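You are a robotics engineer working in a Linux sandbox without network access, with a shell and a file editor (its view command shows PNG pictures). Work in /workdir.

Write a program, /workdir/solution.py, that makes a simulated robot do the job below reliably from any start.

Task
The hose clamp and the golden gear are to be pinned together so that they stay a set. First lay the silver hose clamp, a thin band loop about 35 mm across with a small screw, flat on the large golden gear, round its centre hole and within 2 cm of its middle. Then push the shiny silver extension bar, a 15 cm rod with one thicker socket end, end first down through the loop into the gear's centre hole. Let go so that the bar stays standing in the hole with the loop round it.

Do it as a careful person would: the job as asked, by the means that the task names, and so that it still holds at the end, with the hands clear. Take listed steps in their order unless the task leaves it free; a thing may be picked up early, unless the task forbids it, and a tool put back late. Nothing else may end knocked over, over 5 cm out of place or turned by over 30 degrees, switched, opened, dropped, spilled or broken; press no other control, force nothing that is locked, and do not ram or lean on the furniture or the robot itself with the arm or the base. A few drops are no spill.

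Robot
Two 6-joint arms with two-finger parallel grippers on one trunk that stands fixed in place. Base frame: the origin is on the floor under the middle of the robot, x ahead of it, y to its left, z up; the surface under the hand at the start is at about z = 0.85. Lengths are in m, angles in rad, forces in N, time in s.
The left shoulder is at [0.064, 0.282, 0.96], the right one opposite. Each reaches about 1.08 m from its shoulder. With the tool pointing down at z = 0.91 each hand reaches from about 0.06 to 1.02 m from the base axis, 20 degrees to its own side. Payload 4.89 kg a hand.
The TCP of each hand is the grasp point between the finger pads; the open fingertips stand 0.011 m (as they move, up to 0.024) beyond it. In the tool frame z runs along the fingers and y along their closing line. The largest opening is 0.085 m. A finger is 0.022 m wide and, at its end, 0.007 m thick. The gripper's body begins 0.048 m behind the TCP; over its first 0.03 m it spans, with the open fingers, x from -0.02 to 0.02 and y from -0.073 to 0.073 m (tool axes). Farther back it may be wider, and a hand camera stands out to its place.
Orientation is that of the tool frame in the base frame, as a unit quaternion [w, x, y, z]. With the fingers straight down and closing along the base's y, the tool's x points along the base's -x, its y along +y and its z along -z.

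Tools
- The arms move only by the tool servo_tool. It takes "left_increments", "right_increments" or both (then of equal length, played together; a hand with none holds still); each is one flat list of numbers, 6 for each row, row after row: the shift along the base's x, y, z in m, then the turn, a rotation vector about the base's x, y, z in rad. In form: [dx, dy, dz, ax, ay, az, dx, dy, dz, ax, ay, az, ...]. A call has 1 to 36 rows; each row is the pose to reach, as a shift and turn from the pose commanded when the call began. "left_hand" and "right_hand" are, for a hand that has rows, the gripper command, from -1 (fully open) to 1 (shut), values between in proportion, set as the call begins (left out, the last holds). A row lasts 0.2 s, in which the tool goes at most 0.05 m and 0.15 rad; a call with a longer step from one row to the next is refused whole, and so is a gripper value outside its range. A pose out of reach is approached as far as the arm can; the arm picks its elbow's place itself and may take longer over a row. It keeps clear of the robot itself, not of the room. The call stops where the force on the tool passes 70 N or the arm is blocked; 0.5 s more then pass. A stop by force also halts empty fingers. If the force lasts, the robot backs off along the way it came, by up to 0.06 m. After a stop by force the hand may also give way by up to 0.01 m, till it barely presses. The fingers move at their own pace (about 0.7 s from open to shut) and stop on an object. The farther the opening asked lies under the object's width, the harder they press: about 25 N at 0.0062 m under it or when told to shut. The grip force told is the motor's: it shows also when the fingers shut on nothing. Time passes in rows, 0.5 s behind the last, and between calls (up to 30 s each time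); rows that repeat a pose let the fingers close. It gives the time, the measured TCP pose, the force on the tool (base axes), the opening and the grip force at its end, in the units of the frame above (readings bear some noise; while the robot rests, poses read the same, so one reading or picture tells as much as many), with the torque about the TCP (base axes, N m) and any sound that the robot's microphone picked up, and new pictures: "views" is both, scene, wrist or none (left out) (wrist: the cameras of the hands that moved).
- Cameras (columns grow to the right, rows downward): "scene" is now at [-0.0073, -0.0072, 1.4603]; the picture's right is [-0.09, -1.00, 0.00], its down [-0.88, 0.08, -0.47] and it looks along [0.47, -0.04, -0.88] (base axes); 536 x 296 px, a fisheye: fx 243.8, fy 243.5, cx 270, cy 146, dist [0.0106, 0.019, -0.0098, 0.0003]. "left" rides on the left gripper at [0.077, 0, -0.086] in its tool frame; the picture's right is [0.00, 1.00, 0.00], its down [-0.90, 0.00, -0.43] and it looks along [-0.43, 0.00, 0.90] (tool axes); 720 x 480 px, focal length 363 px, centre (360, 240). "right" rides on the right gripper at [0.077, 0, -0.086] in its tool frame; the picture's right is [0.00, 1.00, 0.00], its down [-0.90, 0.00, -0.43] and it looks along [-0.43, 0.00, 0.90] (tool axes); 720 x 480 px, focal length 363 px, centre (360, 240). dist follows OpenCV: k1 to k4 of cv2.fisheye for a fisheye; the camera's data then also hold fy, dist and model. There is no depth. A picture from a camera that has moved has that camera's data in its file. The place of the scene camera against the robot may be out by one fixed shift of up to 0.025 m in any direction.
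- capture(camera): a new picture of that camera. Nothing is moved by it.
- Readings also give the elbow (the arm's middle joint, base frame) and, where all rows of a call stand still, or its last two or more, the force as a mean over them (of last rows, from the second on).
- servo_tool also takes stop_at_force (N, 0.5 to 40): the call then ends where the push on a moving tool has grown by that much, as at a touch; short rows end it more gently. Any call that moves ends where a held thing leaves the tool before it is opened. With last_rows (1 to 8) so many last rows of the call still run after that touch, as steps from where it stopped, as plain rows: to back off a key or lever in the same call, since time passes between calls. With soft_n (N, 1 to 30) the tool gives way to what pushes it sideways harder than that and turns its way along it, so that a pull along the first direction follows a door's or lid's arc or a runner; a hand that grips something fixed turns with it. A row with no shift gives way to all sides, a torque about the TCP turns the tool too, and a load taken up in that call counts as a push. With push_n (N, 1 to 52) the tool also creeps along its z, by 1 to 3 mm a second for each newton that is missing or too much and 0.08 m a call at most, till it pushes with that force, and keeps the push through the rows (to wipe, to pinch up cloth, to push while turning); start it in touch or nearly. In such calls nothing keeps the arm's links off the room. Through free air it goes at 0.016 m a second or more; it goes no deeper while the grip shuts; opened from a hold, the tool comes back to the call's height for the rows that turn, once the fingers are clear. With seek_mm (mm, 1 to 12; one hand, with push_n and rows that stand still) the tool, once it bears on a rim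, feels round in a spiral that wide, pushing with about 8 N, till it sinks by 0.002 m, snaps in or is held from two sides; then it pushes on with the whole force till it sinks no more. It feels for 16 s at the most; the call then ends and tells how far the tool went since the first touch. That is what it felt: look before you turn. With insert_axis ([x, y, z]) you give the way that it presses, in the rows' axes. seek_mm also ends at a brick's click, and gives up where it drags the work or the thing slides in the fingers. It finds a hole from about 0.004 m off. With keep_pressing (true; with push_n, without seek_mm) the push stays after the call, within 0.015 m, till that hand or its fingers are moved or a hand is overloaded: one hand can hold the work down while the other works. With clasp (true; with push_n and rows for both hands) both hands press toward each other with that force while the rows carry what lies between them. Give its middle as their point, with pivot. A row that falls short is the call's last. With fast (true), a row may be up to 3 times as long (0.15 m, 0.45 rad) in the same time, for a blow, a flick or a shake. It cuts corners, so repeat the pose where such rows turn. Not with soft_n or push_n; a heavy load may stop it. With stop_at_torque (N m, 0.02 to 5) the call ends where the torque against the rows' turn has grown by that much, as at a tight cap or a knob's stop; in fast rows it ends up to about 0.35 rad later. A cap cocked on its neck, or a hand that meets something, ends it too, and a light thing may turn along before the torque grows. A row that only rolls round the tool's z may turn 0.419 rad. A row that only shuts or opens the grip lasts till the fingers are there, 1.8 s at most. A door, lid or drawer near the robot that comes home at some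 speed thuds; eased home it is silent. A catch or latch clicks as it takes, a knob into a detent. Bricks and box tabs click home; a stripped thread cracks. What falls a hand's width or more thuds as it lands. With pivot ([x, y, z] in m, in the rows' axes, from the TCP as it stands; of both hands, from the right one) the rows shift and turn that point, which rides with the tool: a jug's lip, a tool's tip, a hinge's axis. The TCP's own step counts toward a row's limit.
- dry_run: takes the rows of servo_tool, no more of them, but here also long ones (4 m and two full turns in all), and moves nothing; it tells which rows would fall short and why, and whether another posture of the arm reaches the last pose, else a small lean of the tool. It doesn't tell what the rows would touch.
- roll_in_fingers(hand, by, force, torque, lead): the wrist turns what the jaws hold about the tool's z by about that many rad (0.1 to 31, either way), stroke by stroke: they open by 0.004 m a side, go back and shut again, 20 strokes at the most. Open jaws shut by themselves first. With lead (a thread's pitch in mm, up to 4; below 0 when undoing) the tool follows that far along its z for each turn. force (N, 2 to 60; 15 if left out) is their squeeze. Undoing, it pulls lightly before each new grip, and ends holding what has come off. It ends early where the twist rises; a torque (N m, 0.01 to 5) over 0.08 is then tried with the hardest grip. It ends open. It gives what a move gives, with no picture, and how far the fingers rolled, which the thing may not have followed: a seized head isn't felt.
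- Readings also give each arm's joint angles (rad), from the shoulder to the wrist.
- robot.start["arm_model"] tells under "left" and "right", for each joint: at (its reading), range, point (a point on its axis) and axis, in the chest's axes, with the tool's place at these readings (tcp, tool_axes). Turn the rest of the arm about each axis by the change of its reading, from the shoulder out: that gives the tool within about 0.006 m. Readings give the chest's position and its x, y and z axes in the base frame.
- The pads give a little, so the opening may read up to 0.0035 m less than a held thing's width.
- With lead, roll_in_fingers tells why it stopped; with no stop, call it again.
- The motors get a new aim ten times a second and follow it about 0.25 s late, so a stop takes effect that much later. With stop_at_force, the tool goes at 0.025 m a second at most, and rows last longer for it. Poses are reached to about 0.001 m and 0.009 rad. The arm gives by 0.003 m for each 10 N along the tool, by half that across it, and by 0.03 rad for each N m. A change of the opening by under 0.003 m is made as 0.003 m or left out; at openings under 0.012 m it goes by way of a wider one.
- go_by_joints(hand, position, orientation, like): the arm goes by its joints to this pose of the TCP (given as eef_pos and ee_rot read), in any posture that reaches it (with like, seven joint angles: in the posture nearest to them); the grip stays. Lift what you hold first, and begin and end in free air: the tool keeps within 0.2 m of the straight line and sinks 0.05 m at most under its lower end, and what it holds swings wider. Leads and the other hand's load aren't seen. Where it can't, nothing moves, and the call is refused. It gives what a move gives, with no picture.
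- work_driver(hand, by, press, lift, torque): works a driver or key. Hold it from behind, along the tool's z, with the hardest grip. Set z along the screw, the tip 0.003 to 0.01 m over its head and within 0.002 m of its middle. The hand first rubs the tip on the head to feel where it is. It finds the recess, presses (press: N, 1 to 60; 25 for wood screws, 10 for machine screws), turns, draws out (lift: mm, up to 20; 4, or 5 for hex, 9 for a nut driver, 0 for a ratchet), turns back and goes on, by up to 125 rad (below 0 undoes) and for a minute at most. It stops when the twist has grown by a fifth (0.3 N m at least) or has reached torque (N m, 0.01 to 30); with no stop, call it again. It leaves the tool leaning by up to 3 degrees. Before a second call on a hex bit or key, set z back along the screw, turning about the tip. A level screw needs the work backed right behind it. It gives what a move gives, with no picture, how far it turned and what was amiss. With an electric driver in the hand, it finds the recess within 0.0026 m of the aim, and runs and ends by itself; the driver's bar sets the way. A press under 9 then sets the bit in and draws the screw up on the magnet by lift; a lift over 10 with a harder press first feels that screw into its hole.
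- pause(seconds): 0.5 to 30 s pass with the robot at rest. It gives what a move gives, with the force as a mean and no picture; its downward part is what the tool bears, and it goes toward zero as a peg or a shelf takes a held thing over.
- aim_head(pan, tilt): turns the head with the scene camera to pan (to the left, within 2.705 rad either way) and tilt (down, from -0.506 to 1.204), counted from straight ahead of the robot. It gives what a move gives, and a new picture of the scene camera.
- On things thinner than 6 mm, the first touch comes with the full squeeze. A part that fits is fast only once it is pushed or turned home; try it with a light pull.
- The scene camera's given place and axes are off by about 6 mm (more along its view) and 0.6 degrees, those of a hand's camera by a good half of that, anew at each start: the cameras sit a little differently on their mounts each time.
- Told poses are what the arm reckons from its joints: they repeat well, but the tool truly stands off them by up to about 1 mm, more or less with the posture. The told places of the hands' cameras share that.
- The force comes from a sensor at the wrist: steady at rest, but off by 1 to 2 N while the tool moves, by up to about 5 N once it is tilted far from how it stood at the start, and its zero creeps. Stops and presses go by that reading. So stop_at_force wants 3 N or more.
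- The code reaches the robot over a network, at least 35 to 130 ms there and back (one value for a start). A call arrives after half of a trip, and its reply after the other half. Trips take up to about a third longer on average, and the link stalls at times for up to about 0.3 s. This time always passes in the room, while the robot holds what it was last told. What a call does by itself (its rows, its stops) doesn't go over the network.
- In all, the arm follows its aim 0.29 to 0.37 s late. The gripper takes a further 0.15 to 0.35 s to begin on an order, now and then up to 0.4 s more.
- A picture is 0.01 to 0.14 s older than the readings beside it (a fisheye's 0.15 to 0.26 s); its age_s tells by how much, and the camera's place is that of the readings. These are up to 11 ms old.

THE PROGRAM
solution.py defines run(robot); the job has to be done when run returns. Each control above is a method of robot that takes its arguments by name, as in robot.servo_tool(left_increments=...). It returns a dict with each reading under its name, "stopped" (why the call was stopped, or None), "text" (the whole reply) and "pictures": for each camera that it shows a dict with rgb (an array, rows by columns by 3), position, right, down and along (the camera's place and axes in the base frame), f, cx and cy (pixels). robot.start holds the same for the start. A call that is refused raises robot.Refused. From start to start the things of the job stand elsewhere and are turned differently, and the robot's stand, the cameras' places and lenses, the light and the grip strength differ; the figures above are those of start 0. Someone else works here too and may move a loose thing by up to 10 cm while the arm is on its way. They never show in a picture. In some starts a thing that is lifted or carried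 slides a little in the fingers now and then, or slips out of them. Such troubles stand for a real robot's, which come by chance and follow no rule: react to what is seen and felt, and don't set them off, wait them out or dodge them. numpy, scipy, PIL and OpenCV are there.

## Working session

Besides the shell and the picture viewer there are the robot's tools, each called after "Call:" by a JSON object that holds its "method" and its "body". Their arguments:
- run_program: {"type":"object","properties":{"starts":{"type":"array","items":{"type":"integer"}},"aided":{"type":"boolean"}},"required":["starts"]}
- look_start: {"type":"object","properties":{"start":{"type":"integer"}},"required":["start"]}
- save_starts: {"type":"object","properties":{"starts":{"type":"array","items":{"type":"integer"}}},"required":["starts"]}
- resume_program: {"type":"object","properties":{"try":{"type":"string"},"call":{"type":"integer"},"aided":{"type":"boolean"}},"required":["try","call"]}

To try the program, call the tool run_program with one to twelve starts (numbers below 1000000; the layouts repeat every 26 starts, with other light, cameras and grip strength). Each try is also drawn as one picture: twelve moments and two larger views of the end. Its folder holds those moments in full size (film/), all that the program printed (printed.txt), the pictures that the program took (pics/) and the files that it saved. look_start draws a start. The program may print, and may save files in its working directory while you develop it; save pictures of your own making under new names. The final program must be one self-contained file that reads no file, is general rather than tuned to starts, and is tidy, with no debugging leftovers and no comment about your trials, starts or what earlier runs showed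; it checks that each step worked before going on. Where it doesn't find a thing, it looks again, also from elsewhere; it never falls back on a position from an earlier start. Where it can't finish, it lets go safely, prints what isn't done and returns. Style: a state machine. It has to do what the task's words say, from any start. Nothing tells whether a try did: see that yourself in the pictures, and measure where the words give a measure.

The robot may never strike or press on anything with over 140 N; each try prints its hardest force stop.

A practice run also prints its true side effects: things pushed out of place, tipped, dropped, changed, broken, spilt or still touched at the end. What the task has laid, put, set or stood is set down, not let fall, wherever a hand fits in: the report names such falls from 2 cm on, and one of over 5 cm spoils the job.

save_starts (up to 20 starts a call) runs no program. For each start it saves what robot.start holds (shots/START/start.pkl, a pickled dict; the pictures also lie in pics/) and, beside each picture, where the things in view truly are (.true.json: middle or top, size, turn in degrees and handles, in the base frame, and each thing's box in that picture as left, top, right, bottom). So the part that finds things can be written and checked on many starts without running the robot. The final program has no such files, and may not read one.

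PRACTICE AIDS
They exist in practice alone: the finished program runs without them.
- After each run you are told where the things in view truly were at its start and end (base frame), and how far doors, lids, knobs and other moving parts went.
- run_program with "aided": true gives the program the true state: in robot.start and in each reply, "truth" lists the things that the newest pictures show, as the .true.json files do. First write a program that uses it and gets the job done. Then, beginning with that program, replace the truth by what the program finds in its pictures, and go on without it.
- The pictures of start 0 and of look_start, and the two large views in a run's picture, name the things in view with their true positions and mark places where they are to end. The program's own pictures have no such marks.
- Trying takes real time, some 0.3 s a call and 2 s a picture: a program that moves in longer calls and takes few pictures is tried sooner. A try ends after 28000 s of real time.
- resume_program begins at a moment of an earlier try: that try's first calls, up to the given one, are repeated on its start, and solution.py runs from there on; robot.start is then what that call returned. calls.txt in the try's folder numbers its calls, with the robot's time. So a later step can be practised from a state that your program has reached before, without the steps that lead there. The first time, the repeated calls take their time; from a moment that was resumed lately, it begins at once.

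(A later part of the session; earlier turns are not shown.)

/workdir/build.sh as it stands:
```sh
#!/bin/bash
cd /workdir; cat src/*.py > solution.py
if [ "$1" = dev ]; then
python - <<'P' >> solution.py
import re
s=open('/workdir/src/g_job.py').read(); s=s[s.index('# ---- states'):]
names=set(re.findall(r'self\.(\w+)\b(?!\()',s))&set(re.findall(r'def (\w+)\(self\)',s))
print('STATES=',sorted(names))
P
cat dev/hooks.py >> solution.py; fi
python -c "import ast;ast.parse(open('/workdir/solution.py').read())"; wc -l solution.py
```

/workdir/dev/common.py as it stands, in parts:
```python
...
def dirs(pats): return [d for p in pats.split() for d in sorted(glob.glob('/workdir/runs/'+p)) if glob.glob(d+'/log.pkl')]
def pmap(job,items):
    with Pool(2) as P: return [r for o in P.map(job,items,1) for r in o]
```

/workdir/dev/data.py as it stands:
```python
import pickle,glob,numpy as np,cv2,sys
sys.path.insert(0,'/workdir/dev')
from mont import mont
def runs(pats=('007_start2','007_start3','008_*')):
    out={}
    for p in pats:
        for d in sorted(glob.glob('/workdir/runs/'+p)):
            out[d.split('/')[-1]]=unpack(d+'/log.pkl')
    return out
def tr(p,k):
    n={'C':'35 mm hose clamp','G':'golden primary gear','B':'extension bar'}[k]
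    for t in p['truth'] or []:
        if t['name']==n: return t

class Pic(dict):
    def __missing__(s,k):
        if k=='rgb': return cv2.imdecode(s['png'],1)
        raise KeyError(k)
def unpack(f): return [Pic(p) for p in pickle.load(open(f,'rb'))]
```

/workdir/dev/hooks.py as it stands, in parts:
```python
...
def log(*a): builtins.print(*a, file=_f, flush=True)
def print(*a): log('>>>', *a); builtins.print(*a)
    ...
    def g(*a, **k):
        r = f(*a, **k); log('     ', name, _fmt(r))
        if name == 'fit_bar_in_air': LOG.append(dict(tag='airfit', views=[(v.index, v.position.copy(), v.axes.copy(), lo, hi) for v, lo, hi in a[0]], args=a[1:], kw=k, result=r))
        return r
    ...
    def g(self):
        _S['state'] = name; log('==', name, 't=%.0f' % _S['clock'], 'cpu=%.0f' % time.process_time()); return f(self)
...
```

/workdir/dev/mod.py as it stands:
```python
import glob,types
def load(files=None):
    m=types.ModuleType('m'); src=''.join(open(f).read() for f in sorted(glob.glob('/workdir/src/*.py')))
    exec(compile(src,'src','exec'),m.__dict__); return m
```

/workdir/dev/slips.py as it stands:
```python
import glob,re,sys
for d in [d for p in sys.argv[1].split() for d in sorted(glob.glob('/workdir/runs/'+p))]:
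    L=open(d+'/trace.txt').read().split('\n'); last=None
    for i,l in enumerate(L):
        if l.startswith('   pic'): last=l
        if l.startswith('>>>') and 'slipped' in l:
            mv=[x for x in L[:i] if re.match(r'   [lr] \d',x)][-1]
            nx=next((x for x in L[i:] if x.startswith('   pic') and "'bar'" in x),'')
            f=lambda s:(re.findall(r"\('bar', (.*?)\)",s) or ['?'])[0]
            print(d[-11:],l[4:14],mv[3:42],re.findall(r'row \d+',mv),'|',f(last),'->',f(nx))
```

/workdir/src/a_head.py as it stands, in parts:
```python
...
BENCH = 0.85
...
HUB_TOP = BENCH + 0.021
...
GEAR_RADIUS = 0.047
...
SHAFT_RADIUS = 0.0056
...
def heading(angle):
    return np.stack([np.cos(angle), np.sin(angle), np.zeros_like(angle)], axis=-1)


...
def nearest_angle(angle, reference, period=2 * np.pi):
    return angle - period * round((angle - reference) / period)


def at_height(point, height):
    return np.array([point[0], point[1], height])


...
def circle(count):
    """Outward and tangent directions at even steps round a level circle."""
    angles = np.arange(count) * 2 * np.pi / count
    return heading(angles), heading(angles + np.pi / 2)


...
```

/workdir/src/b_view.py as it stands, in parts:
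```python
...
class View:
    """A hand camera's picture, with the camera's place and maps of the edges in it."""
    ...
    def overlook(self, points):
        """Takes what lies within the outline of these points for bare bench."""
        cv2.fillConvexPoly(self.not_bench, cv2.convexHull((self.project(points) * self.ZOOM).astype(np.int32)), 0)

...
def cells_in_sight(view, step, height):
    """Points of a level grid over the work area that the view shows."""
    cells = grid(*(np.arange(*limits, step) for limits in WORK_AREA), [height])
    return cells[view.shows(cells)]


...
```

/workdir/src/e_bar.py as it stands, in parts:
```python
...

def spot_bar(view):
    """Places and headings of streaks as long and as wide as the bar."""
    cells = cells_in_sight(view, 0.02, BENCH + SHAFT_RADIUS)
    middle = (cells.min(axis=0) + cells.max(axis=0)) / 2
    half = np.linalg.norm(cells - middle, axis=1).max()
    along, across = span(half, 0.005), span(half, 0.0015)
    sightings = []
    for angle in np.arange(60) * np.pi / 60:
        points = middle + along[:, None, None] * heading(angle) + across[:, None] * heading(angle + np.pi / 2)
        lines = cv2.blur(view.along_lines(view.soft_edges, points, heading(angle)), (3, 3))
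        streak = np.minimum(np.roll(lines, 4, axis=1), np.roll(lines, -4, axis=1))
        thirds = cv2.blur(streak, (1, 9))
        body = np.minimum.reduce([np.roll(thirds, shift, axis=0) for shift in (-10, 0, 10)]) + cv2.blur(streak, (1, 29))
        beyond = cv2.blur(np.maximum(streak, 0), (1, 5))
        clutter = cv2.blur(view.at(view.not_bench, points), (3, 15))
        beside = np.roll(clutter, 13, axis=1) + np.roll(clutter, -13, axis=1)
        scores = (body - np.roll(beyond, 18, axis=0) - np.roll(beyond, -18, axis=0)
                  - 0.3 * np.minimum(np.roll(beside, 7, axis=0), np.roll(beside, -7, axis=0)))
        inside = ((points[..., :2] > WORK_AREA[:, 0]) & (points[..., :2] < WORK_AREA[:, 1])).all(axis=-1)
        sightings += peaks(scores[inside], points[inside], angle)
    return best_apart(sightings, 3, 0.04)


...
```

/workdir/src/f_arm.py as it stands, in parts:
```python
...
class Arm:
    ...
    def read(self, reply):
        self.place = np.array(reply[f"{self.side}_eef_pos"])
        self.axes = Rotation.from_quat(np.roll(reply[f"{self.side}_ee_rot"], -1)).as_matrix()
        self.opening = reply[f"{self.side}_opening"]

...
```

```bash
cd /workdir; cat dev/hooks.py dev/scen.py dev/scen_table.py dev/brief.sh dev/common.py; ls dev runs
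```

```text
# ======== dev hooks
import pickle, time, builtins, traceback
_f = open('trace.txt', 'w'); LOG = []; _T = {}; _S = {'state': '', 'clock': 0}
def log(*a): builtins.print(*a, file=_f, flush=True)
def print(*a): log('>>>', *a); builtins.print(*a)
def _fmt(x):
    if isinstance(x, Sighting): return f"({x.score:.2f} {x.place.round(4)} {np.degrees(x.angle):.0f})"
    if isinstance(x, np.ndarray): return str(x.round(4))
    if isinstance(x, (tuple, list)): return '[' + ' '.join(map(_fmt, x)) + ']'
    if isinstance(x, (float, np.floating)): return f'{x:.3f}'
    return str(x)
def _wrap(name):
    f = globals()[name]
    def g(*a, **k):
        r = f(*a, **k); log('     ', name, _fmt(r))
        if name == 'fit_bar_in_air': LOG.append(dict(tag='airfit', views=[(v.index, v.position.copy(), v.axes.copy(), lo, hi) for v, lo, hi in a[0]], args=a[1:], kw=k, result=r))
        return r
    g.__name__ = name; globals()[name] = g
for _n in 'spot_gear spot_clamp spot_bar fit_gear refit_gear fit_clamp_on_bench fit_clamp_on_gear fit_lying_bar socket_evidence fit_bar_in_air spot_standing_bar'.split(): _wrap(_n)
def _state(name):
    f = getattr(Job, name)
    def g(self):
        _S['state'] = name; log('==', name, 't=%.0f' % _S['clock'], 'cpu=%.0f' % time.process_time()); return f(self)
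    g.__name__ = name; setattr(Job, name, g)
for _n in STATES: _state(_n)
_read = Arm.read
def _r(self, reply):
    _read(self, reply); _S['clock'] = reply.get('clock', 0); self.reply = reply
Arm.read = _r
_play = Arm.play
def _p(self, poses, opening=None, **o):
    r = None
    try:
        r = _play(self, poses, opening, **o); return r
    finally:
        e = self.reply; g = poses[-1]
        log('  ', self.side[0], len(poses), g.place.round(4), '%.2f %.2f' % (g.yaw, g.tilt), 'err', ((self.place - g.place) * 1000).round(1), 'open', self.opening, 'F', e[self.side + '_wrist_force'], o.get('stop_at_force', ''), '' if r else ('NOT ' + str(e['stopped'])[:70] + (e['text'][-200:] if 'short' in e['text'] else '')), [l for l in e['text'].split('\n') if 'sound' in l.lower() or 'thud' in l] or '')
Arm.play = _p
_reaches = Arm.reaches
def _re(self, *g):
    r = _reaches(self, *g); log('   reaches', self.side, r, _fmt(tuple(g[-1]))); return r
Arm.reaches = _re
_cal = Arm.calibrate
def _c(self, g):
    _cal(self, g); log('   calibrated', self.side, (self.camera_error * 1000).round(1))
Arm.calibrate = _c
_view = Arm.view
def _v(self):
    cap = self.robot.capture; got = {}
    class P:
        def capture(s, **k): got['r'] = cap(**k); return got['r']
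    rb = self.robot; self.robot = P()
    try: v = _view(self)
    finally: self.robot = rb
    r = got['r']; pic = dict(r['pictures'][self.side]); v.index = len(LOG)
    pic.update(tag=_S['state'], p=self.place, R=self.axes, side=self.side, truth=r.get('truth'), opening=self.opening, position=v.position.copy(), right=v.axes[0], down=v.axes[1], along=v.axes[2])
    pic['png'] = cv2.imencode('.png', pic.pop('rgb'))[1]
    LOG.append(pic)
    log('   pic', v.index, self.side, [(t['name'].split()[-1], t['centre'], t['yaw'], t['tilt']) for t in r.get('truth') or [] if t['name'] in ('35 mm hose clamp', 'golden primary gear', 'extension bar')])
    return v
Arm.view = _v
_run = run
def run(robot):
    try: _run(robot)
    except Exception: log(traceback.format_exc()); raise
    finally: pickle.dump(LOG, open('log.pkl', 'wb'))


# ======== practice only: stage a mishap once, then let the program recover
_done = set(); _SC = {}
def once(k):
    if _SC.get('name') == k and k not in _done: _done.add(k); log('STAGE', _SC); return True
_init = Job.__init__
def init(self, robot):
    g = next(t['centre'] for t in robot.start['truth'] if t['name'] == 'golden primary gear')
    n = min(LAYOUTS, key=lambda k: np.hypot(LAYOUTS[k][0] - g[0], LAYOUTS[k][1] - g[1]))
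    _SC.update(SCEN.get(n, {})); _init(self, robot)
Job.__init__ = init
def lay_at(self, middle, yaw, drop=0.0):
    arm = self.holder; tip, axis = self.bar_in_hand
    p = pose_with(tip + 0.075 * axis, middle, yaw, self.plan.level.tilt)
    p = p._replace(place=at_height(p.place, self.plan.touching.place[2] + 0.002))
    arm.carry(shifted(p, 0.05 * UP)); arm.move(shifted(p, 0.04 * UP)); arm.lower(p.place[2] - 0.004); arm.let_go()
    raise Trouble('staged')
_turn = Job.turn_bar
def turn_bar(self):
    f = self.plan.level.yaw
    if once('prop'):
        y = f + _SC['yaw']; lay_at(self, self.gear + _SC['along'] * heading(y) + _SC['side'] * heading(y + np.pi / 2), y)
    if once('place'):
        lay_at(self, np.array([_SC['x'], _SC['y'], 0.]), _SC['yaw'])
    return _turn(self)
Job.turn_bar = turn_bar
_bring = Job.bring_bar
def bring_bar(self):
    arm = self.holder
    if once('stand'):
        arm.lower(arm.place[2] - 0.05); arm.let_go(); raise Trouble('staged')
    if once('hole'):
        arm.carry(upright_pose(self.bar_in_hand, at_height(self.gear, HOVER_HEIGHT), self.plan.upright.yaw)); arm.let_go(); raise Trouble('staged')
    if once('gear_bar'): self.gear = self.gear + [0.03, 0.04, 0]
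    return _bring(self)
Job.bring_bar = bring_bar
_ins = Job.insert_bar
def insert_bar(self):
    if _SC.get('name') == 'bias': self.holder.move(shifted(self.holder.aim, np.array(_SC['by'])))
    return _ins(self)
Job.insert_bar = insert_bar
_lay = Job.lay_clamp
def lay_clamp(self):
    arm = self.holder
    if once('clamp'):
        arm.carry(shifted(arm.aim, _SC['by'] * heading(arm.aim.yaw + _SC['dir']))); arm.lower(0.866); arm.let_go(); raise Trouble('staged')
    if once('gear_clamp'):
        self.gear = self.gear + [0.04, 0.06, 0]; arm.carry(shifted(arm.aim, np.array([0.04, 0.06, 0])))
    return _lay(self)
Job.lay_clamp = lay_clamp
_re2 = Arm.reaches
def re2(self, *g):
    return False if once('handover') else _re2(self, *g)
Arm.reaches = re2
SCEN = {0: dict(name='prop', yaw=0.5, along=0.06, side=0.0), 4: dict(name='prop', yaw=0.7, along=-0.055, side=0.02),
        10: dict(name='prop', yaw=0.8, along=0.0, side=0.0), 15: dict(name='prop', yaw=0.8, along=0.0, side=-0.064),
        11: dict(name='stand'), 14: dict(name='hole'), 19: dict(name='gear_bar'), 23: dict(name='bias', by=[0.003, 0.001, 0]),
        18: dict(name='clamp', by=0.068, dir=0.0), 7: dict(name='clamp', by=0.02, dir=1.0), 25: dict(name='handover'),
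        5: dict(name='place', x=0.80, y=-0.22, yaw=1.57)}
#!/bin/bash
# brief.sh run pattern nlines [filter]
awk -v p="$2" '$0~p{f=1} f' /workdir/runs/$1/trace.txt | grep -vE '^(chest|head|elbow)' | grep -vE "${4:-^XXX}" | sed -E "s/\[\('clamp'.*\('bar', /bar /; s/\[\('gear'.*\('bar', /bar /; s/NOT stopped in (row [0-9]+).*/STOP \1/; s/ +/ /g" | cut -c1-140 | head -$3
import sys,re,glob; sys.path.insert(0,'/workdir/dev')
from data import *
from mod import load
from multiprocessing import Pool
M=load(); globals().update({k:v for k,v in vars(M).items() if not k.startswith('__')})
np.set_printoptions(suppress=True,linewidth=200)
def dirs(pats): return [d for p in pats.split() for d in sorted(glob.glob('/workdir/runs/'+p)) if glob.glob(d+'/log.pkl')]
def pmap(job,items):
    with Pool(2) as P: return [r for o in P.map(job,items,1) for r in o]
dev:
brief.sh
cal_gear.py
cal_gear2.py
collect.py
common.py
data.py
drop.py
hooks.py
kin.py
layouts.py
lib0.py
lib1.py
lib2.py
logm.py
mod.py
mont.py
prof.py
rect.py
scen.py
scen_table.py
sec.py
slips.py
t_anchor.py
t_anchor2.py
t_bar.py
t_bar2.py
t_bar3.py
t_clamp.py
t_gear.py
t_hand.py
t_spot.py
t_spot2.py
t_surv.py
t_up.py
tune_gear.py

runs:
003_start0
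004_start0
005_start0
007_start1
007_start2
007_start3
008_start1
008_start11
008_start12
008_start13
008_start4
008_start5
008_start6
008_start7
008_start8
009_start0
010_start0
011_start1
011_start11
011_start13
011_start14
011_start15
011_start16
011_start17
011_start19
011_start20
011_start21
011_start25
011_start9
012_start10
012_start12
012_start18
012_start2
012_start22
012_start23
012_start3
012_start4
012_start5
012_start6
012_start7
012_start8
013_start0
013_start10
013_start11
013_start14
013_start15
013_start18
013_start19
013_start23
013_start25
013_start4
013_start5
013_start7
```

```bash
cd /workdir; dev/brief.sh 013_start10 'STAGE' 150 '^ +reaches'; cat dev/logm.py
```

```text
STAGE {'name': 'prop', 'yaw': 0.8, 'along': 0.0, 'side': 0.0}
 r 10 [ 0.593 -0.0286 0.9276] 1.57 -0.61 err [-0. 0.4 0. ] open 0.0112 F [0.8, -0.4, -1.8] 
 r 2 [ 0.593 -0.0286 0.9176] 1.57 -0.61 err [0.1 0.5 0. ] open 0.0112 F [0.8, -0.6, -1.2] 
 r 23 [ 0.593 -0.0286 0.8736] 1.57 -0.61 err [-0.1 0.4 32. ] open 0.0112 F [0.2, -1.2, -0.4] 3.0 STOP row 8
 r 5 [ 0.593 -0.0286 0.9056] 1.57 -0.61 err [-0.1 0.4 0. ] open 0.0401 F [0.4, -0.7, -0.5] 
>>> turn_bar: staged
== recover t=137 cpu=12
 r 3 [0.5929 0.0115 0.963 ] 1.57 -0.61 err [0.1 0.5 0. ] open 0.0401 F [0.7, -0.4, -1.2] 
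 r 17 [ 0.42 -0.5 1.12] 0.00 0.00 err [ 0.1 -0.1 0.5] open 0.0853 F [0.5, -0.8, 0.1] 
== survey t=143 cpu=12
 r 15 [ 0.6363 -0.028 1.0903] 0.00 -0.20 err [-0.6 0.9 -0.2] open 0.0853 F [-0.4, -1.0, 0.0] 
 pic 24 right bar [0.594, -0.023, 0.886], 89.0, 4)]
 spot_bar [(0.29 [ 0.594 -0.025 0.8556] 90) (0.12 [ 0.5957 -0.065 0.8556] 93) (0.05 [0.6046 0.0189 0.8556] 120)]
 r 5 [ 0.6333 -0.0245 0.9605] 0.00 -0.10 err [-0.5 0.2 0.2] open 0.0853 F [0.6, -0.8, -0.5] 
 pic 25 right bar [0.594, -0.023, 0.886], 89.0, 4)]
 spot_bar [(0.26 [ 0.5975 -0.0563 0.8556] 87) (0.12 [ 0.6038 -0.0069 0.8556] 96) (0.09 [ 0.8265 -0.2876 0.8556] 141)]
== move_bar t=150 cpu=14
 r 6 [ 0.6624 -0.1102 1.1103] 0.00 -0.20 err [ 0.1 -0.2 0.1] open 0.0853 F [0.4, -1.2, -0.8] 
 pic 26 right bar [0.594, -0.023, 0.886], 89.0, 4)]
 r 15 [ 0.5957 -0.0912 0.9535] 1.52 0.00 err [ 0.3 -0.2 0.5] open 0.0326 F [0.6, -0.8, 0.3] 
 r 2 [ 0.5957 -0.0912 0.9135] 1.52 0.00 err [0.6 0. 0.4] open 0.0326 F [0.5, -0.8, -0.6] 
 r 25 [ 0.5957 -0.0912 0.8655] 1.52 0.00 err [ 0. -0.1 8.3] open 0.0326 F [0.7, -0.9, 0.8] 3.0 STOP row 23
 r 2 [ 0.5957 -0.0912 0.8758] 1.52 0.00 err [-0.1 0.1 0.3] open 0.0326 F [0.5, -0.9, 0.4] 
 r 5 [ 0.5957 -0.0912 0.8758] 1.52 0.00 err [-0.1 0. -0.1] open 0.0187 F [0.2, -0.6, 0.1] 
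 r 5 [ 0.5957 -0.0912 0.8758] 1.52 0.00 err [0. 0. 0.] open 0.0323 F [1.2, -0.5, -0.2] 
>>> move_bar: the fingers did not shut on the right width
== recover t=168 cpu=15
 r 3 [ 0.5957 -0.0912 0.9458] 1.52 0.00 err [ 0. -0.1 -0.2] open 0.0323 F [1.0, -0.5, -0.4] 
 r 15 [ 0.42 -0.5 1.12] 0.00 0.00 err [-0.2 0.1 -0.2] open 0.0853 F [0.3, 0.1, 0.0] 
== survey t=173 cpu=15
 r 15 [ 0.6363 -0.028 1.0903] 0.00 -0.20 err [-0.2 0.5 0. ] open 0.0853 F [-0.1, -1.0, -0.6] 
 pic 27 right bar [0.6, -0.023, 0.886], 86.0, 4)]
 spot_bar [(0.29 [ 0.6016 -0.0254 0.8556] 87) (0.10 [ 0.5931 -0.0855 0.8556] 81) (0.06 [0.5996 0.0409 0.8556] 96)]
 r 5 [ 0.6409 -0.0269 0.9605] -0.05 -0.10 err [0.1 0.2 0. ] open 0.0853 F [0.0, -0.4, 0.2] 
 pic 28 right bar [0.6, -0.023, 0.886], 86.0, 4)]
 spot_bar [(0.27 [ 0.6008 -0.0518 0.8556] 84) (0.11 [ 0.6049 -0.001 0.8556] 87) (0.08 [0.866 0.216 0.8556] 33)]
== move_bar t=180 cpu=17
 r 6 [ 0.6624 -0.1102 1.1103] 0.00 -0.20 err [-0.2 0.1 0.3] open 0.0853 F [0.1, -0.9, -0.2] 
 pic 29 right bar [0.6, -0.023, 0.886], 86.0, 4)]
 r 15 [ 0.5971 -0.0866 0.9535] 1.47 0.00 err [0.2 0.2 0.1] open 0.0323 F [0.3, -0.7, 0.0] 
 r 2 [ 0.5971 -0.0866 0.9135] 1.47 0.00 err [-0.1 0.5 -0.5] open 0.0323 F [0.5, -0.5, -0.2] 
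 r 25 [ 0.5971 -0.0866 0.8655] 1.47 0.00 err [0.4 0.6 8.4] open 0.0323 F [0.8, -0.5, 0.4] 3.0 STOP row 23
 r 2 [ 0.5971 -0.0866 0.8759] 1.47 0.00 err [0.2 0.5 0.1] open 0.0323 F [1.0, -0.7, -0.1] 
 r 5 [ 0.5971 -0.0866 0.8759] 1.47 0.00 err [ 0.2 0.5 -0.3] open 0.0187 F [1.0, -0.6, -0.3] 
 r 5 [ 0.5971 -0.0866 0.8759] 1.47 0.00 err [ 0.2 0.5 -0.3] open 0.0326 F [0.9, -0.8, -0.4] 
>>> move_bar: the fingers did not shut on the right width
== recover t=198 cpu=17
 r 3 [ 0.5971 -0.0866 0.9459] 1.47 0.00 err [-0.1 0.1 0.3] open 0.0326 F [0.3, -0.4, -0.4] 
 r 15 [ 0.42 -0.5 1.12] 0.00 0.00 err [ 0.4 0.2 -0.4] open 0.0853 F [0.4, -0.3, 0.0] 
== survey t=204 cpu=17
 r 15 [ 0.6363 -0.028 1.0903] 0.00 -0.20 err [-0.5 0.2 -0.3] open 0.0853 F [0.3, -0.8, -0.3] 
 pic 30 right bar [0.621, -0.034, 0.876], 72.0, 112)]
 spot_bar [(0.24 [ 0.6194 -0.0386 0.8556] 72) (0.08 [ 0.6404 -0.0024 0.8556] 87) (0.04 [ 0.9196 -0.4325 0.8556] 138)]
 r 5 [ 0.657 -0.0502 0.9605] -0.31 -0.10 err [ 0.2 -0.5 0.3] open 0.0853 F [0.7, -0.8, -0.2] 
 pic 31 right bar [0.621, -0.034, 0.876], 72.0, 112)]
 spot_bar [(0.31 [ 0.6233 -0.0354 0.8556] 75) (0.14 [ 0.6167 -0.0749 0.8556] 63) (0.08 [0.6418 0.0037 0.8556] 87)]
== move_bar t=210 cpu=19
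 r 15 [ 0.42 -0.5 1.12] 0.00 0.00 err [0.5 0. 0.1] open 0.0853 F [-0.3, -0.2, -0.7] 
 l 13 [0.661 0.1001 1.1107] 0.00 -0.20 err [-0.6 0.1 -0.3] open 0.0853 F [-0.2, -0.4, 0.5] 
 pic 32 left bar [0.621, -0.034, 0.876], 72.0, 112)]
 l 18 [0.6375 0.0178 0.9535] -1.83 0.00 err [-0. -0.4 0.3] open 0.0337 F [0.3, 0.2, 0.1] 
 l 2 [0.6375 0.0178 0.9135] -1.83 0.00 err [-0.5 -0.2 0.4] open 0.0337 F [0.5, -0.1, 0.1] 
 l 25 [0.6375 0.0178 0.8655] -1.83 0.00 err [-0.5 -0.2 28.8] open 0.0337 F [0.5, 0.0, 1.1] 3.0 STOP row 13
>>> move_bar: the fingertips did not meet the surface where it should be
== recover t=227 cpu=19
 l 3 [0.6375 0.0178 0.9643] -1.83 0.00 err [-0.6 -0.2 0.2] open 0.0337 F [0.1, 0.0, -0.4] 
 l 18 [0.42 0.5 1.12] 0.00 0.00 err [ 0. -0.4 0.2] open 0.0853 F [0.4, -0.4, -0.2] 
== survey t=232 cpu=19
 r 15 [ 0.6363 -0.028 1.0903] 0.00 -0.20 err [ 0.4 0.3 -0.1] open 0.0853 F [0.3, -1.0, 0.0] 
 pic 33 right bar [0.621, -0.034, 0.876], 72.0, 112)]
 spot_bar [(0.25 [ 0.6194 -0.0386 0.8556] 72) (0.08 [ 0.6404 -0.0024 0.8556] 87) (0.04 [ 0.9166 -0.4327 0.8556] 135)]
 r 5 [ 0.657 -0.0502 0.9605] -0.31 -0.10 err [ 0.6 0.1 -0.1] open 0.0853 F [0.6, -1.5, -0.1] 
 pic 34 right bar [0.621, -0.034, 0.876], 72.0, 112)]
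 spot_bar [(0.29 [ 0.622 -0.0402 0.8556] 75) (0.13 [ 0.6088 -0.0785 0.8556] 78) (0.10 [0.6289 0.0018 0.8556] 66)]
== move_bar t=239 cpu=21
 r 15 [ 0.42 -0.5 1.12] 0.00 0.00 err [ 1. -0.1 0.2] open 0.0853 F [0.7, -1.1, -0.4] 
 l 13 [0.661 0.1001 1.1107] 0.00 -0.20 err [-0.2 -0.1 -0.1] open 0.0853 F [0.0, -0.2, 0.6] 
 pic 35 left bar [0.621, -0.034, 0.876], 72.0, 112)]
 l 18 [0.6362 0.0129 0.9535] -1.83 0.00 err [ 0.2 0.1 -0.1] open 0.0326 F [0.4, 0.1, 0.2] 
 l 2 [0.6362 0.0129 0.9135] -1.83 0.00 err [-0.1 0.3 -0.1] open 0.0326 F [0.6, -0.2, 0.3] 
 l 25 [0.6362 0.0129 0.8655] -1.83 0.00 err [ 0.2 -0. 29.1] open 0.0326 F [0.4, -0.4, 0.6] 3.0 STOP row 13
>>> move_bar: the fingertips did not meet the surface where it should be
== recover t=256 cpu=21
 l 3 [0.6362 0.0129 0.9646] -1.83 0.00 err [ 0.2 -0. 0.2] open 0.0326 F [0.4, -0.2, -0.3] 
 l 18 [0.42 0.5 1.12] 0.00 0.00 err [-0.1 -0.1 0.3] open 0.0853 F [0.2, -0.5, 0.2] 
== survey t=262 cpu=21
 r 15 [ 0.6363 -0.028 1.0903] 0.00 -0.20 err [-0.3 -0.5 0. ] open 0.0853 F [-0.2, -1.9, 0.1] 
 pic 36 right bar [0.621, -0.034, 0.876], 72.0, 112)]
 spot_bar [(0.24 [ 0.6194 -0.0386 0.8556] 72) (0.07 [6.461e-01 6.000e-04 8.556e-01] 96) (0.04 [ 0.5836 -0.0709 0.8556] 111)]
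 r 5 [ 0.657 -0.0502 0.9605] -0.31 -0.10 err [ 0.4 -0.4 0.4] open 0.0853 F [0.6, -1.2, 0.1] 
 pic 37 right bar [0.621, -0.034, 0.876], 72.0, 112)]
 spot_bar [(0.30 [ 0.6233 -0.0354 0.8556] 75) (0.15 [ 0.6115 -0.0736 0.8556] 75) (0.05 [ 0.8015 -0.15 0.8556] 90)]
== move_bar t=269 cpu=23
 r 15 [ 0.42 -0.5 1.12] 0.00 0.00 err [0.1 0.2 0.4] open 0.0853 F [0.7, -0.6, -0.1] 
 l 13 [0.661 0.1001 1.1107] 0.00 -0.20 err [-0.4 -0.2 -0.6] open 0.0853 F [-0.1, -0.2, 0.7] 
 pic 38 left bar [0.621, -0.034, 0.876], 72.0, 112)]
 l 18 [0.6375 0.0178 0.9535] -1.83 0.00 err [ 0.1 -0.1 -0.1] open 0.0326 F [0.3, -0.1, 0.2] 
 l 2 [0.6375 0.0178 0.9135] -1.83 0.00 err [ 0.1 -0.2 -0.2] open 0.0326 F [0.2, 0.1, 0.0] 
 l 25 [0.6375 0.0178 0.8655] -1.83 0.00 err [ 0.4 -0.3 29.1] open 0.0326 F [-0.1, -0.1, 0.7] 3.0 STOP row 13
>>> move_bar: the fingertips did not meet the surface where it should be
== recover t=285 cpu=23
 l 3 [0.6375 0.0178 0.9646] -1.83 0.00 err [-0. -0.2 0.2] open 0.0326 F [0.6, -0.3, -0.3] 
 l 18 [0.42 0.5 1.12] 0.00 0.00 err [-0.5 -0.1 -0.3] open 0.0853 F [0.6, -0.2, 0.0] 
== survey t=291 cpu=23
 r 15 [ 0.6363 -0.028 1.0903] 0.00 -0.20 err [-0.3 0.1 0. ] open 0.0853 F [0.3, -1.6, -0.5] 
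 pic 39 right bar [0.621, -0.034, 0.876], 72.0, 112)]
 spot_bar [(0.23 [ 0.6194 -0.0386 0.8556] 72) (0.06 [ 0.6466 -0.0044 0.8556] 96) (0.06 [ 0.6137 -0.0811 0.8556] 87)]
 r 5 [ 0.657 -0.0502 0.9605] -0.31 -0.10 err [ 0.3 -0.1 0.4] open 0.0853 F [0.2, -0.9, 0.4] 
 pic 40 right bar [0.621, -0.034, 0.876], 72.0, 112)]
 spot_bar [(0.29 [ 0.6153 -0.0566 0.8556] 75) (0.15 [ 0.6277 -0.008 0.8556] 69) (0.05 [0.73 0.0198 0.8556] 15)]
== move_bar t=298 cpu=26
 r 6 [ 0.6624 -0.1102 1.1103] 0.00 -0.20 err [-0.4 0.4 0.2] open 0.0853 F [0.2, -0.3, -0.4] 
 pic 41 right bar [0.621, -0.034, 0.876], 72.0, 112)]
 r 14 [ 0.6063 -0.0904 0.9535] 1.31 0.00 err [0.5 0.2 0. ] open 0.0333 F [0.1, -0.7, 0.2] 
 r 2 [ 0.6063 -0.0904 0.9135] 1.31 0.00 err [-0.4 0.2 0.1] open 0.0333 F [0.4, -1.1, -0.4] 
 r 25 [ 0.6063 -0.0904 0.8655] 1.31 0.00 err [0.2 0.2 8.4] open 0.0333 F [0.5, -0.9, 0.7] 3.0 STOP row 23
 r 2 [ 0.6063 -0.0904 0.8759] 1.31 0.00 err [0.3 0.1 0. ] open 0.0333 F [0.8, -0.7, -0.3] 
 r 5 [ 0.6063 -0.0904 0.8759] 1.31 0.00 err [0.3 0.1 0.1] open 0.0173 F [0.2, -0.9, -0.5] 
 r 5 [ 0.6063 -0.0904 0.8759] 1.31 0.00 err [0.3 0.1 0.1] open 0.0333 F [0.5, -0.9, -0.7] 
>>> move_bar: the fingers did not shut on the right width
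== recover t=316 cpu=26
 r 3 [ 0.6063 -0.0904 0.9459] 1.31 0.00 err [ 0. 0. -0.4] open 0.0333 F [0.1, 0.1, -1.4] 
 r 14 [ 0.42 -0.5 1.12] 0.00 0.00 err [-0.3 0.2 -0.5] open 0.0853 F [0.7, -0.2, 0.2] 
== survey t=321 cpu=26
 r 15 [ 0.6363 -0.028 1.0903] 0.00 -0.20 err [-0.8 0.5 -0.1] open 0.0853 F [0.1, -0.9, -1.0] 
 pic 42 right bar [0.623, -0.034, 0.876], 73.0, 112)]
 spot_bar [(0.21 [ 0.624 -0.033 0.8556] 75) (0.06 [ 0.6252 -0.0774 0.8556] 57) (0.04 [ 0.9166 -0.4327 0.8556] 135)]
 r 5 [ 0.6621 -0.0427 0.9605] -0.26 -0.10 err [0.2 0.4 0.3] open 0.0853 F [0.7, -0.6, -0.2] 
 pic 43 right bar [0.623, -0.034, 0.876], 73.0, 112)]
 spot_bar [(0.31 [ 0.6239 -0.0362 0.8556] 75) (0.16 [ 0.611 -0.0746 0.8556] 84) (0.05 [0.9194 0.1479 0.8556] 27)]
== move_bar t=328 cpu=28
 r 15 [ 0.42 -0.5 1.12] 0.00 0.00 err [-0.1 0.8 -0.1] open 0.0853 F [0.5, -0.5, 0.3] 
 l 13 [0.661 0.1001 1.1107] 0.00 -0.20 err [-0.9 -0.2 -0.7] open 0.0853 F [0.0, -0.2, 0.1] 
 pic 44 left bar [0.623, -0.034, 0.876], 73.0, 112)]
 l 18 [0.6381 0.0169 0.9535] -1.83 0.00 err [-0.2 -0.4 -0.4] open 0.0326 F [0.4, -0.1, 0.0] 
 l 2 [0.6381 0.0169 0.9135] -1.83 0.00 err [-0.4 -0.3 -0.1] open 0.0326 F [0.5, -0.2, -0.2] 
 l 25 [0.6381 0.0169 0.8655] -1.83 0.00 err [-0. -0.5 29.3] open 0.0326 F [0.3, -0.3, 0.7] 3.0 STOP row 12
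>>> move_bar: the fingertips did not meet the surface where it should be
== recover t=344 cpu=28
 l 3 [0.6381 0.0169 0.9648] -1.83 0.00 err [-0.4 -0.4 -0.4] open 0.0326 F [0.1, 0.0, -0.7] 
 l 18 [0.42 0.5 1.12] 0.00 0.00 err [-1. -0.5 -0.2] open 0.0853 F [0.5, -0.2, -0.2] 
== survey t=350 cpu=28
 r 15 [ 0.6363 -0.028 1.0903] 0.00 -0.20 err [-0.2 0.8 -0.2] open 0.0853 F [0.0, -2.0, -0.6] 
 pic 45 right bar [0.623, -0.034, 0.876], 73.0, 112)]
 spot_bar [(0.25 [ 0.6191 -0.049 0.8556] 72) (0.09 [ 0.6419 -0.0024 0.8556] 87) (0.03 [ 0.5818 -0.0662 0.8556] 111)]
 r 5 [ 0.6567 -0.0607 0.9605] -0.31 -0.10 err [0.3 0.7 0.5] open 0.0853 F [0.1, -1.2, -0.4] 
 pic 46 right bar [0.623, -0.034, 0.876], 73.0, 112)]
 spot_bar [(0.27 [ 0.6209 -0.0521 0.8556] 78) (0.14 [ 0.6374 -0.0129 0.8556] 84) (0.09 [ 0.6103 -0.0911 0.8556] 63)]
== move_bar t=357 cpu=30
 r 5 [ 0.6624 -0.1102 1.1103] 0.00 -0.20 err [-0.1 0.8 0.1] open 0.0853 F [-0.2, -0.9, -0.8] 
import sys,pickle,cv2; sys.path.insert(0,'/workdir/dev')
from data import *
L=unpack(sys.argv[1])
idx=eval(sys.argv[4]) if len(sys.argv)>4 else range(len(L))
ims=[]
for k in idx:
    if k>=len(L) or 'side' not in L[k]: continue
    i=L[k]['rgb'][:,:,::-1].copy(); cv2.putText(i,f"{k} {L[k].get('tag','')} {L[k]['side']}",(5,25),0,0.8,(0,0,255),2); ims.append(i)
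mont(ims,int(sys.argv[2]),'/tmp/a.png',float(sys.argv[3]))
```

```bash
cd /workdir; python dev/logm.py runs/013_start10/log.pkl 2 0.9 "[24,25,30,31]"; head -40 runs/013_start10/trace.txt | cut -c1-200 | grep -E 'pic|fit_gear' | head -5; grep -n 'refit_gear' runs/013_start10/trace.txt | tail -2
```

```text
   pic 0 right [('clamp', [0.673, 0.392, 0.854], 98.0, 0), ('gear', [0.593, -0.023, 0.86], 42.0, 0), ('bar', [0.536, -0.24, 0.859], 56.0, 0)]
   pic 1 right [('clamp', [0.673, 0.392, 0.854], 98.0, 0), ('gear', [0.593, -0.023, 0.86], 42.0, 0), ('bar', [0.536, -0.24, 0.859], 56.0, 0)]
      fit_gear (0.55 [ 0.595  -0.0245  0.8687] 42)
   pic 2 right [('clamp', [0.673, 0.392, 0.854], 98.0, 0), ('gear', [0.593, -0.023, 0.86], 42.0, 0), ('bar', [0.536, -0.24, 0.859], 56.0, 0)]
      fit_gear (0.56 [ 0.595  -0.0246  0.8685] 42)
100:      refit_gear (0.25 [ 0.5936 -0.0236  0.8691] 42)
110:      refit_gear (0.55 [ 0.5926 -0.0232  0.8677] 42)
```

View /tmp/a.png

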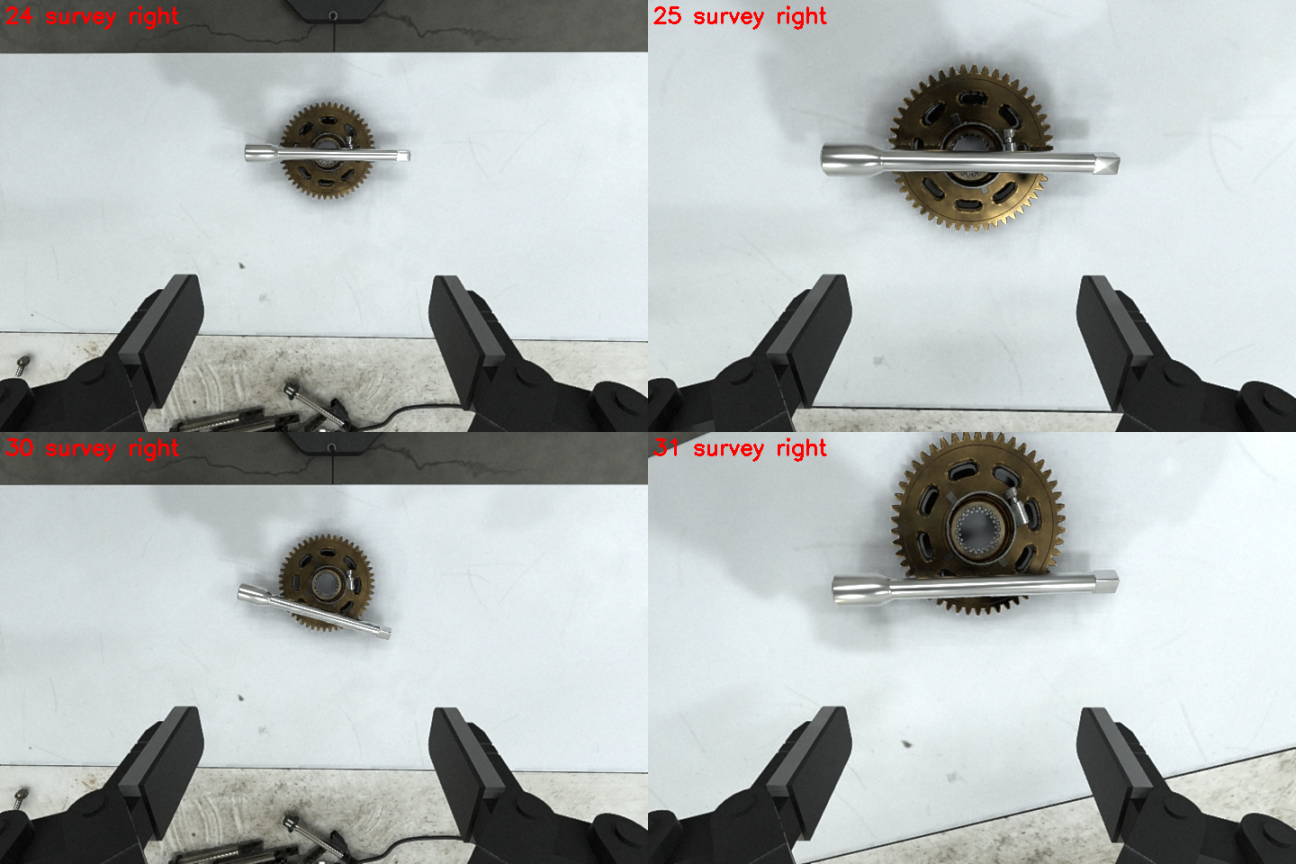

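```bash
cd /workdir; dev/brief.sh 013_start15 'STAGE' 14; python dev/slips.py '011*' | head -40; cat dev/t_spot2.py | head -30
```

```text
STAGE {'name': 'prop', 'yaw': 0.8, 'along': 0.0, 'side': -0.064}
 r 24 [ 0.7101 -0.0163 0.9273] 1.48 -0.61 err [ 37.1 -39.4 -5.1] open 0.0112 F [0.2, -0.3, -0.8] NOT None allow a turn about the tool's z of
>>> turn_bar: the right arm did not get where it should
== recover t=129 cpu=13
 r 2 [ 0.7472 -0.0557 0.9222] -0.25 -0.61 err [-0.1 0.1 -0.1] open 0.0112 F [0.1, -0.7, -1.2] 
 r 9 [ 0.7686 -0.0742 0.9206] -1.12 -0.61 err [0.8 0.6 1. ] open 0.0112 F [-0.3, 0.4, -0.5] 
 r 2 [ 0.7686 -0.0742 0.908 ] -1.12 -0.61 err [0.8 0.5 0.2] open 0.0112 F [0.0, 0.4, 0.0] 
 r 18 [ 0.7686 -0.0742 0.874 ] -1.12 -0.61 err [1.1 0.7 3.9] open 0.0112 F [-0.2, 0.1, 1.6] 3.0 STOP row 18
 r 5 [ 0.7686 -0.0742 0.8779] -1.12 -0.61 err [ 0.3 -0.2 0.2] open 0.0403 F [-0.1, 1.1, 0.9] 
 r 3 [ 0.7862 -0.1103 0.9353] -1.12 -0.61 err [ 0.2 0.6 -0.1] open 0.0403 F [-0.3, 0.3, 1.3] 
 r 16 [ 0.42 -0.5 1.12] 0.00 0.00 err [-0.3 0.2 -0.9] open 0.0848 F [0.1, 0.5, -0.1] 
== survey t=147 cpu=13
 r 15 [ 0.7625 -0.0741 1.0902] 0.00 -0.20 err [ 0.7 0.3 -0.4] open 0.0848 F [0.0, -0.5, -0.3] 
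 pic 24 right bar [0.772, -0.078, 0.859], -64.0, 0)]
/011_start1 take_bar:  r 3 [ 0.5955 -0.4385  0.9174] 2.11 -0.6 ['row 3'] | [0.595, -0.43, 0.859], 119.0, 0 -> [0.586, -0.434, 0.859], 118.0, 11
/011_start1 bring_bar: r 20 [ 0.6097 -0.2931  0.96  ] 0.71 0.9 ['row 16'] | [0.628, -0.488, 0.899], 118.0, 19 -> [0.66, -0.276, 0.858], 51.0, 79
from common import *
def spot(view):
    cells = cells_in_sight(view, 0.02, BENCH + SHAFT_RADIUS)
    middle = (cells.min(axis=0) + cells.max(axis=0)) / 2
    half = np.linalg.norm(cells - middle, axis=1).max()
    along, across = span(half, 0.005), span(half, 0.0015)
    S=[[],[],[],[]]
    for angle in np.arange(60) * np.pi / 60:
        points = middle + along[:, None, None] * heading(angle) + across[:, None] * heading(angle + np.pi / 2)
        lines = cv2.blur(view.along_lines(view.soft_edges, points, heading(angle)), (3, 3))
        streak = np.minimum(np.roll(lines, 4, axis=1), np.roll(lines, -4, axis=1))
        thirds = cv2.blur(streak, (1, 9))
        body = np.minimum.reduce([np.roll(thirds, shift, axis=0) for shift in (-10, 0, 10)]) + cv2.blur(streak, (1, 29))
        beyond = cv2.blur(np.maximum(streak, 0), (1, 5))
        base=body - np.roll(beyond, 18, axis=0) - np.roll(beyond, -18, axis=0)
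        nb=view.at(view.not_bench, points)
        two=lambda b:(np.roll(b, 13, axis=1) + np.roll(b, -13, axis=1))
        b0=two(cv2.blur(nb,(3,29))); h=two(cv2.blur(nb,(3,15))); b1=np.minimum(np.roll(h,7,axis=0),np.roll(h,-7,axis=0))
        d=two(cv2.blur(view.at(view.detail,points),(3,29)))
        inside = ((points[..., :2] > WORK_AREA[:, 0]) & (points[..., :2] < WORK_AREA[:, 1])).all(axis=-1)
        for s,pen in zip(S,(0.3*b0,0.3*b1,0.1*b0+0.2*b1,0.15*d+0.15*b1)):
            s += peaks((base-pen)[inside], points[inside], angle)
    return [best_apart(s, 4, 0.04) for s in S]
def job(d):
    A=unpack(d+'/log.pkl'); out=[]; n=0
    for k,p in enumerate(A):
        if p.get('tag') not in('survey','find_bar') or p['position'][2]<1.13 or p['along'][2]>-0.9 : continue
        n+=1
        if n>3 and p['tag']!='survey': continue
        v=View(p); t=tr(p,'B'); g=tr(p,'G'); c=np.array(t['centre']) if t else np.zeros(3)
```

```bash
cd /workdir; python - <<'P'
import re
p='src/e_bar.py'; s=open(p).read()
s=s.replace('''def spot_bar(view):
    """Places and headings of streaks as long and as wide as the bar."""
    cells = cells_in_sight(view, 0.02, BENCH + SHAFT_RADIUS)''','''def spot_bar(view, surface=BENCH):
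    """Places and headings of streaks as long and as wide as the bar."""
    cells = cells_in_sight(view, 0.02, surface + SHAFT_RADIUS)''')
open(p,'w').write(s)
P
./build.sh; cat > dev/t_prop.py <<'P'
from common import *
def job(d):
    A=unpack(d+'/log.pkl'); out=[]; n=0
    for k,p in enumerate(A):
        if p.get('tag') not in('survey','find_bar') or p['along'][2]>-0.9: continue
        t=tr(p,'B'); g=tr(p,'G')
        if not t or not g or t['centre'][2]<0.862 or t['centre'][2]>0.9: continue
        n+=1
        if n>8: break
        v=View(p); c=np.array(t['centre']); G=np.array(g['centre'])
        rim=(GEAR_RADIUS+0.007)*circle(16)[0]
        v.overlook(np.concatenate([at_height(G,h)+rim for h in (BENCH,HUB_TOP)]))
        o=f"{d[-14:]} {k} camz {p['position'][2]:.2f} barz {c[2]:.3f} "
        for h in (BENCH,BENCH+0.013,HUB_TOP):
            s=spot_bar(v,h)[0]; e=(s.place-c); a=np.radians(t['yaw'])
            o+=f" | {s.score:.2f} along {e@heading(a)*1000:.0f} side {e@heading(a+np.pi/2)*1000:.0f} ang {np.degrees(nearest_angle(s.angle,a,np.pi)-a):.0f}"
        out.append(o)
    return out
for o in pmap(job,dirs('012* 013*')): print(o)
P
python dev/t_prop.py
```

```text
1160 solution.py
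uns/013_start0 24 camz 1.19 barz 0.873  | 0.41 along 1 side -3 ang -6 | 0.37 along -2 side -4 ang -6 | 0.38 along -4 side -2 ang -6
uns/013_start0 25 camz 1.05 barz 0.873  | 0.35 along -10 side -1 ang 0 | 0.34 along -11 side -0 ang 0 | 0.29 along -2 side 0 ang 3
ns/013_start10 24 camz 1.19 barz 0.886  | 0.29 along -2 side -0 ang 1 | 0.32 along -7 side 0 ang 1 | 0.28 along 3 side 0 ang 1
ns/013_start10 25 camz 1.05 barz 0.886  | 0.26 along -33 side -4 ang -2 | 0.23 along -29 side -2 ang -2 | 0.21 along -2 side -2 ang 1
ns/013_start10 27 camz 1.19 barz 0.886  | 0.29 along -2 side -2 ang 1 | 0.28 along -2 side -0 ang 1 | 0.28 along -2 side 1 ang 1
ns/013_start10 28 camz 1.05 barz 0.886  | 0.27 along -29 side -3 ang -2 | 0.27 along -3 side -2 ang 1 | 0.26 along -3 side -1 ang 1
ns/013_start10 30 camz 1.19 barz 0.876  | 0.24 along -5 side 0 ang 0 | 0.24 along -7 side 1 ang 0 | 0.23 along -13 side 1 ang 3
ns/013_start10 31 camz 1.05 barz 0.876  | 0.31 along -1 side -3 ang 3 | 0.27 along -3 side -1 ang 3 | 0.31 along -3 side 1 ang 3
ns/013_start10 33 camz 1.19 barz 0.876  | 0.25 along -5 side 0 ang 0 | 0.25 along -6 side 0 ang 3 | 0.25 along -13 side 1 ang 3
ns/013_start10 34 camz 1.05 barz 0.876  | 0.29 along -6 side -3 ang 3 | 0.28 along -3 side -1 ang 3 | 0.31 along -3 side 1 ang 3
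```

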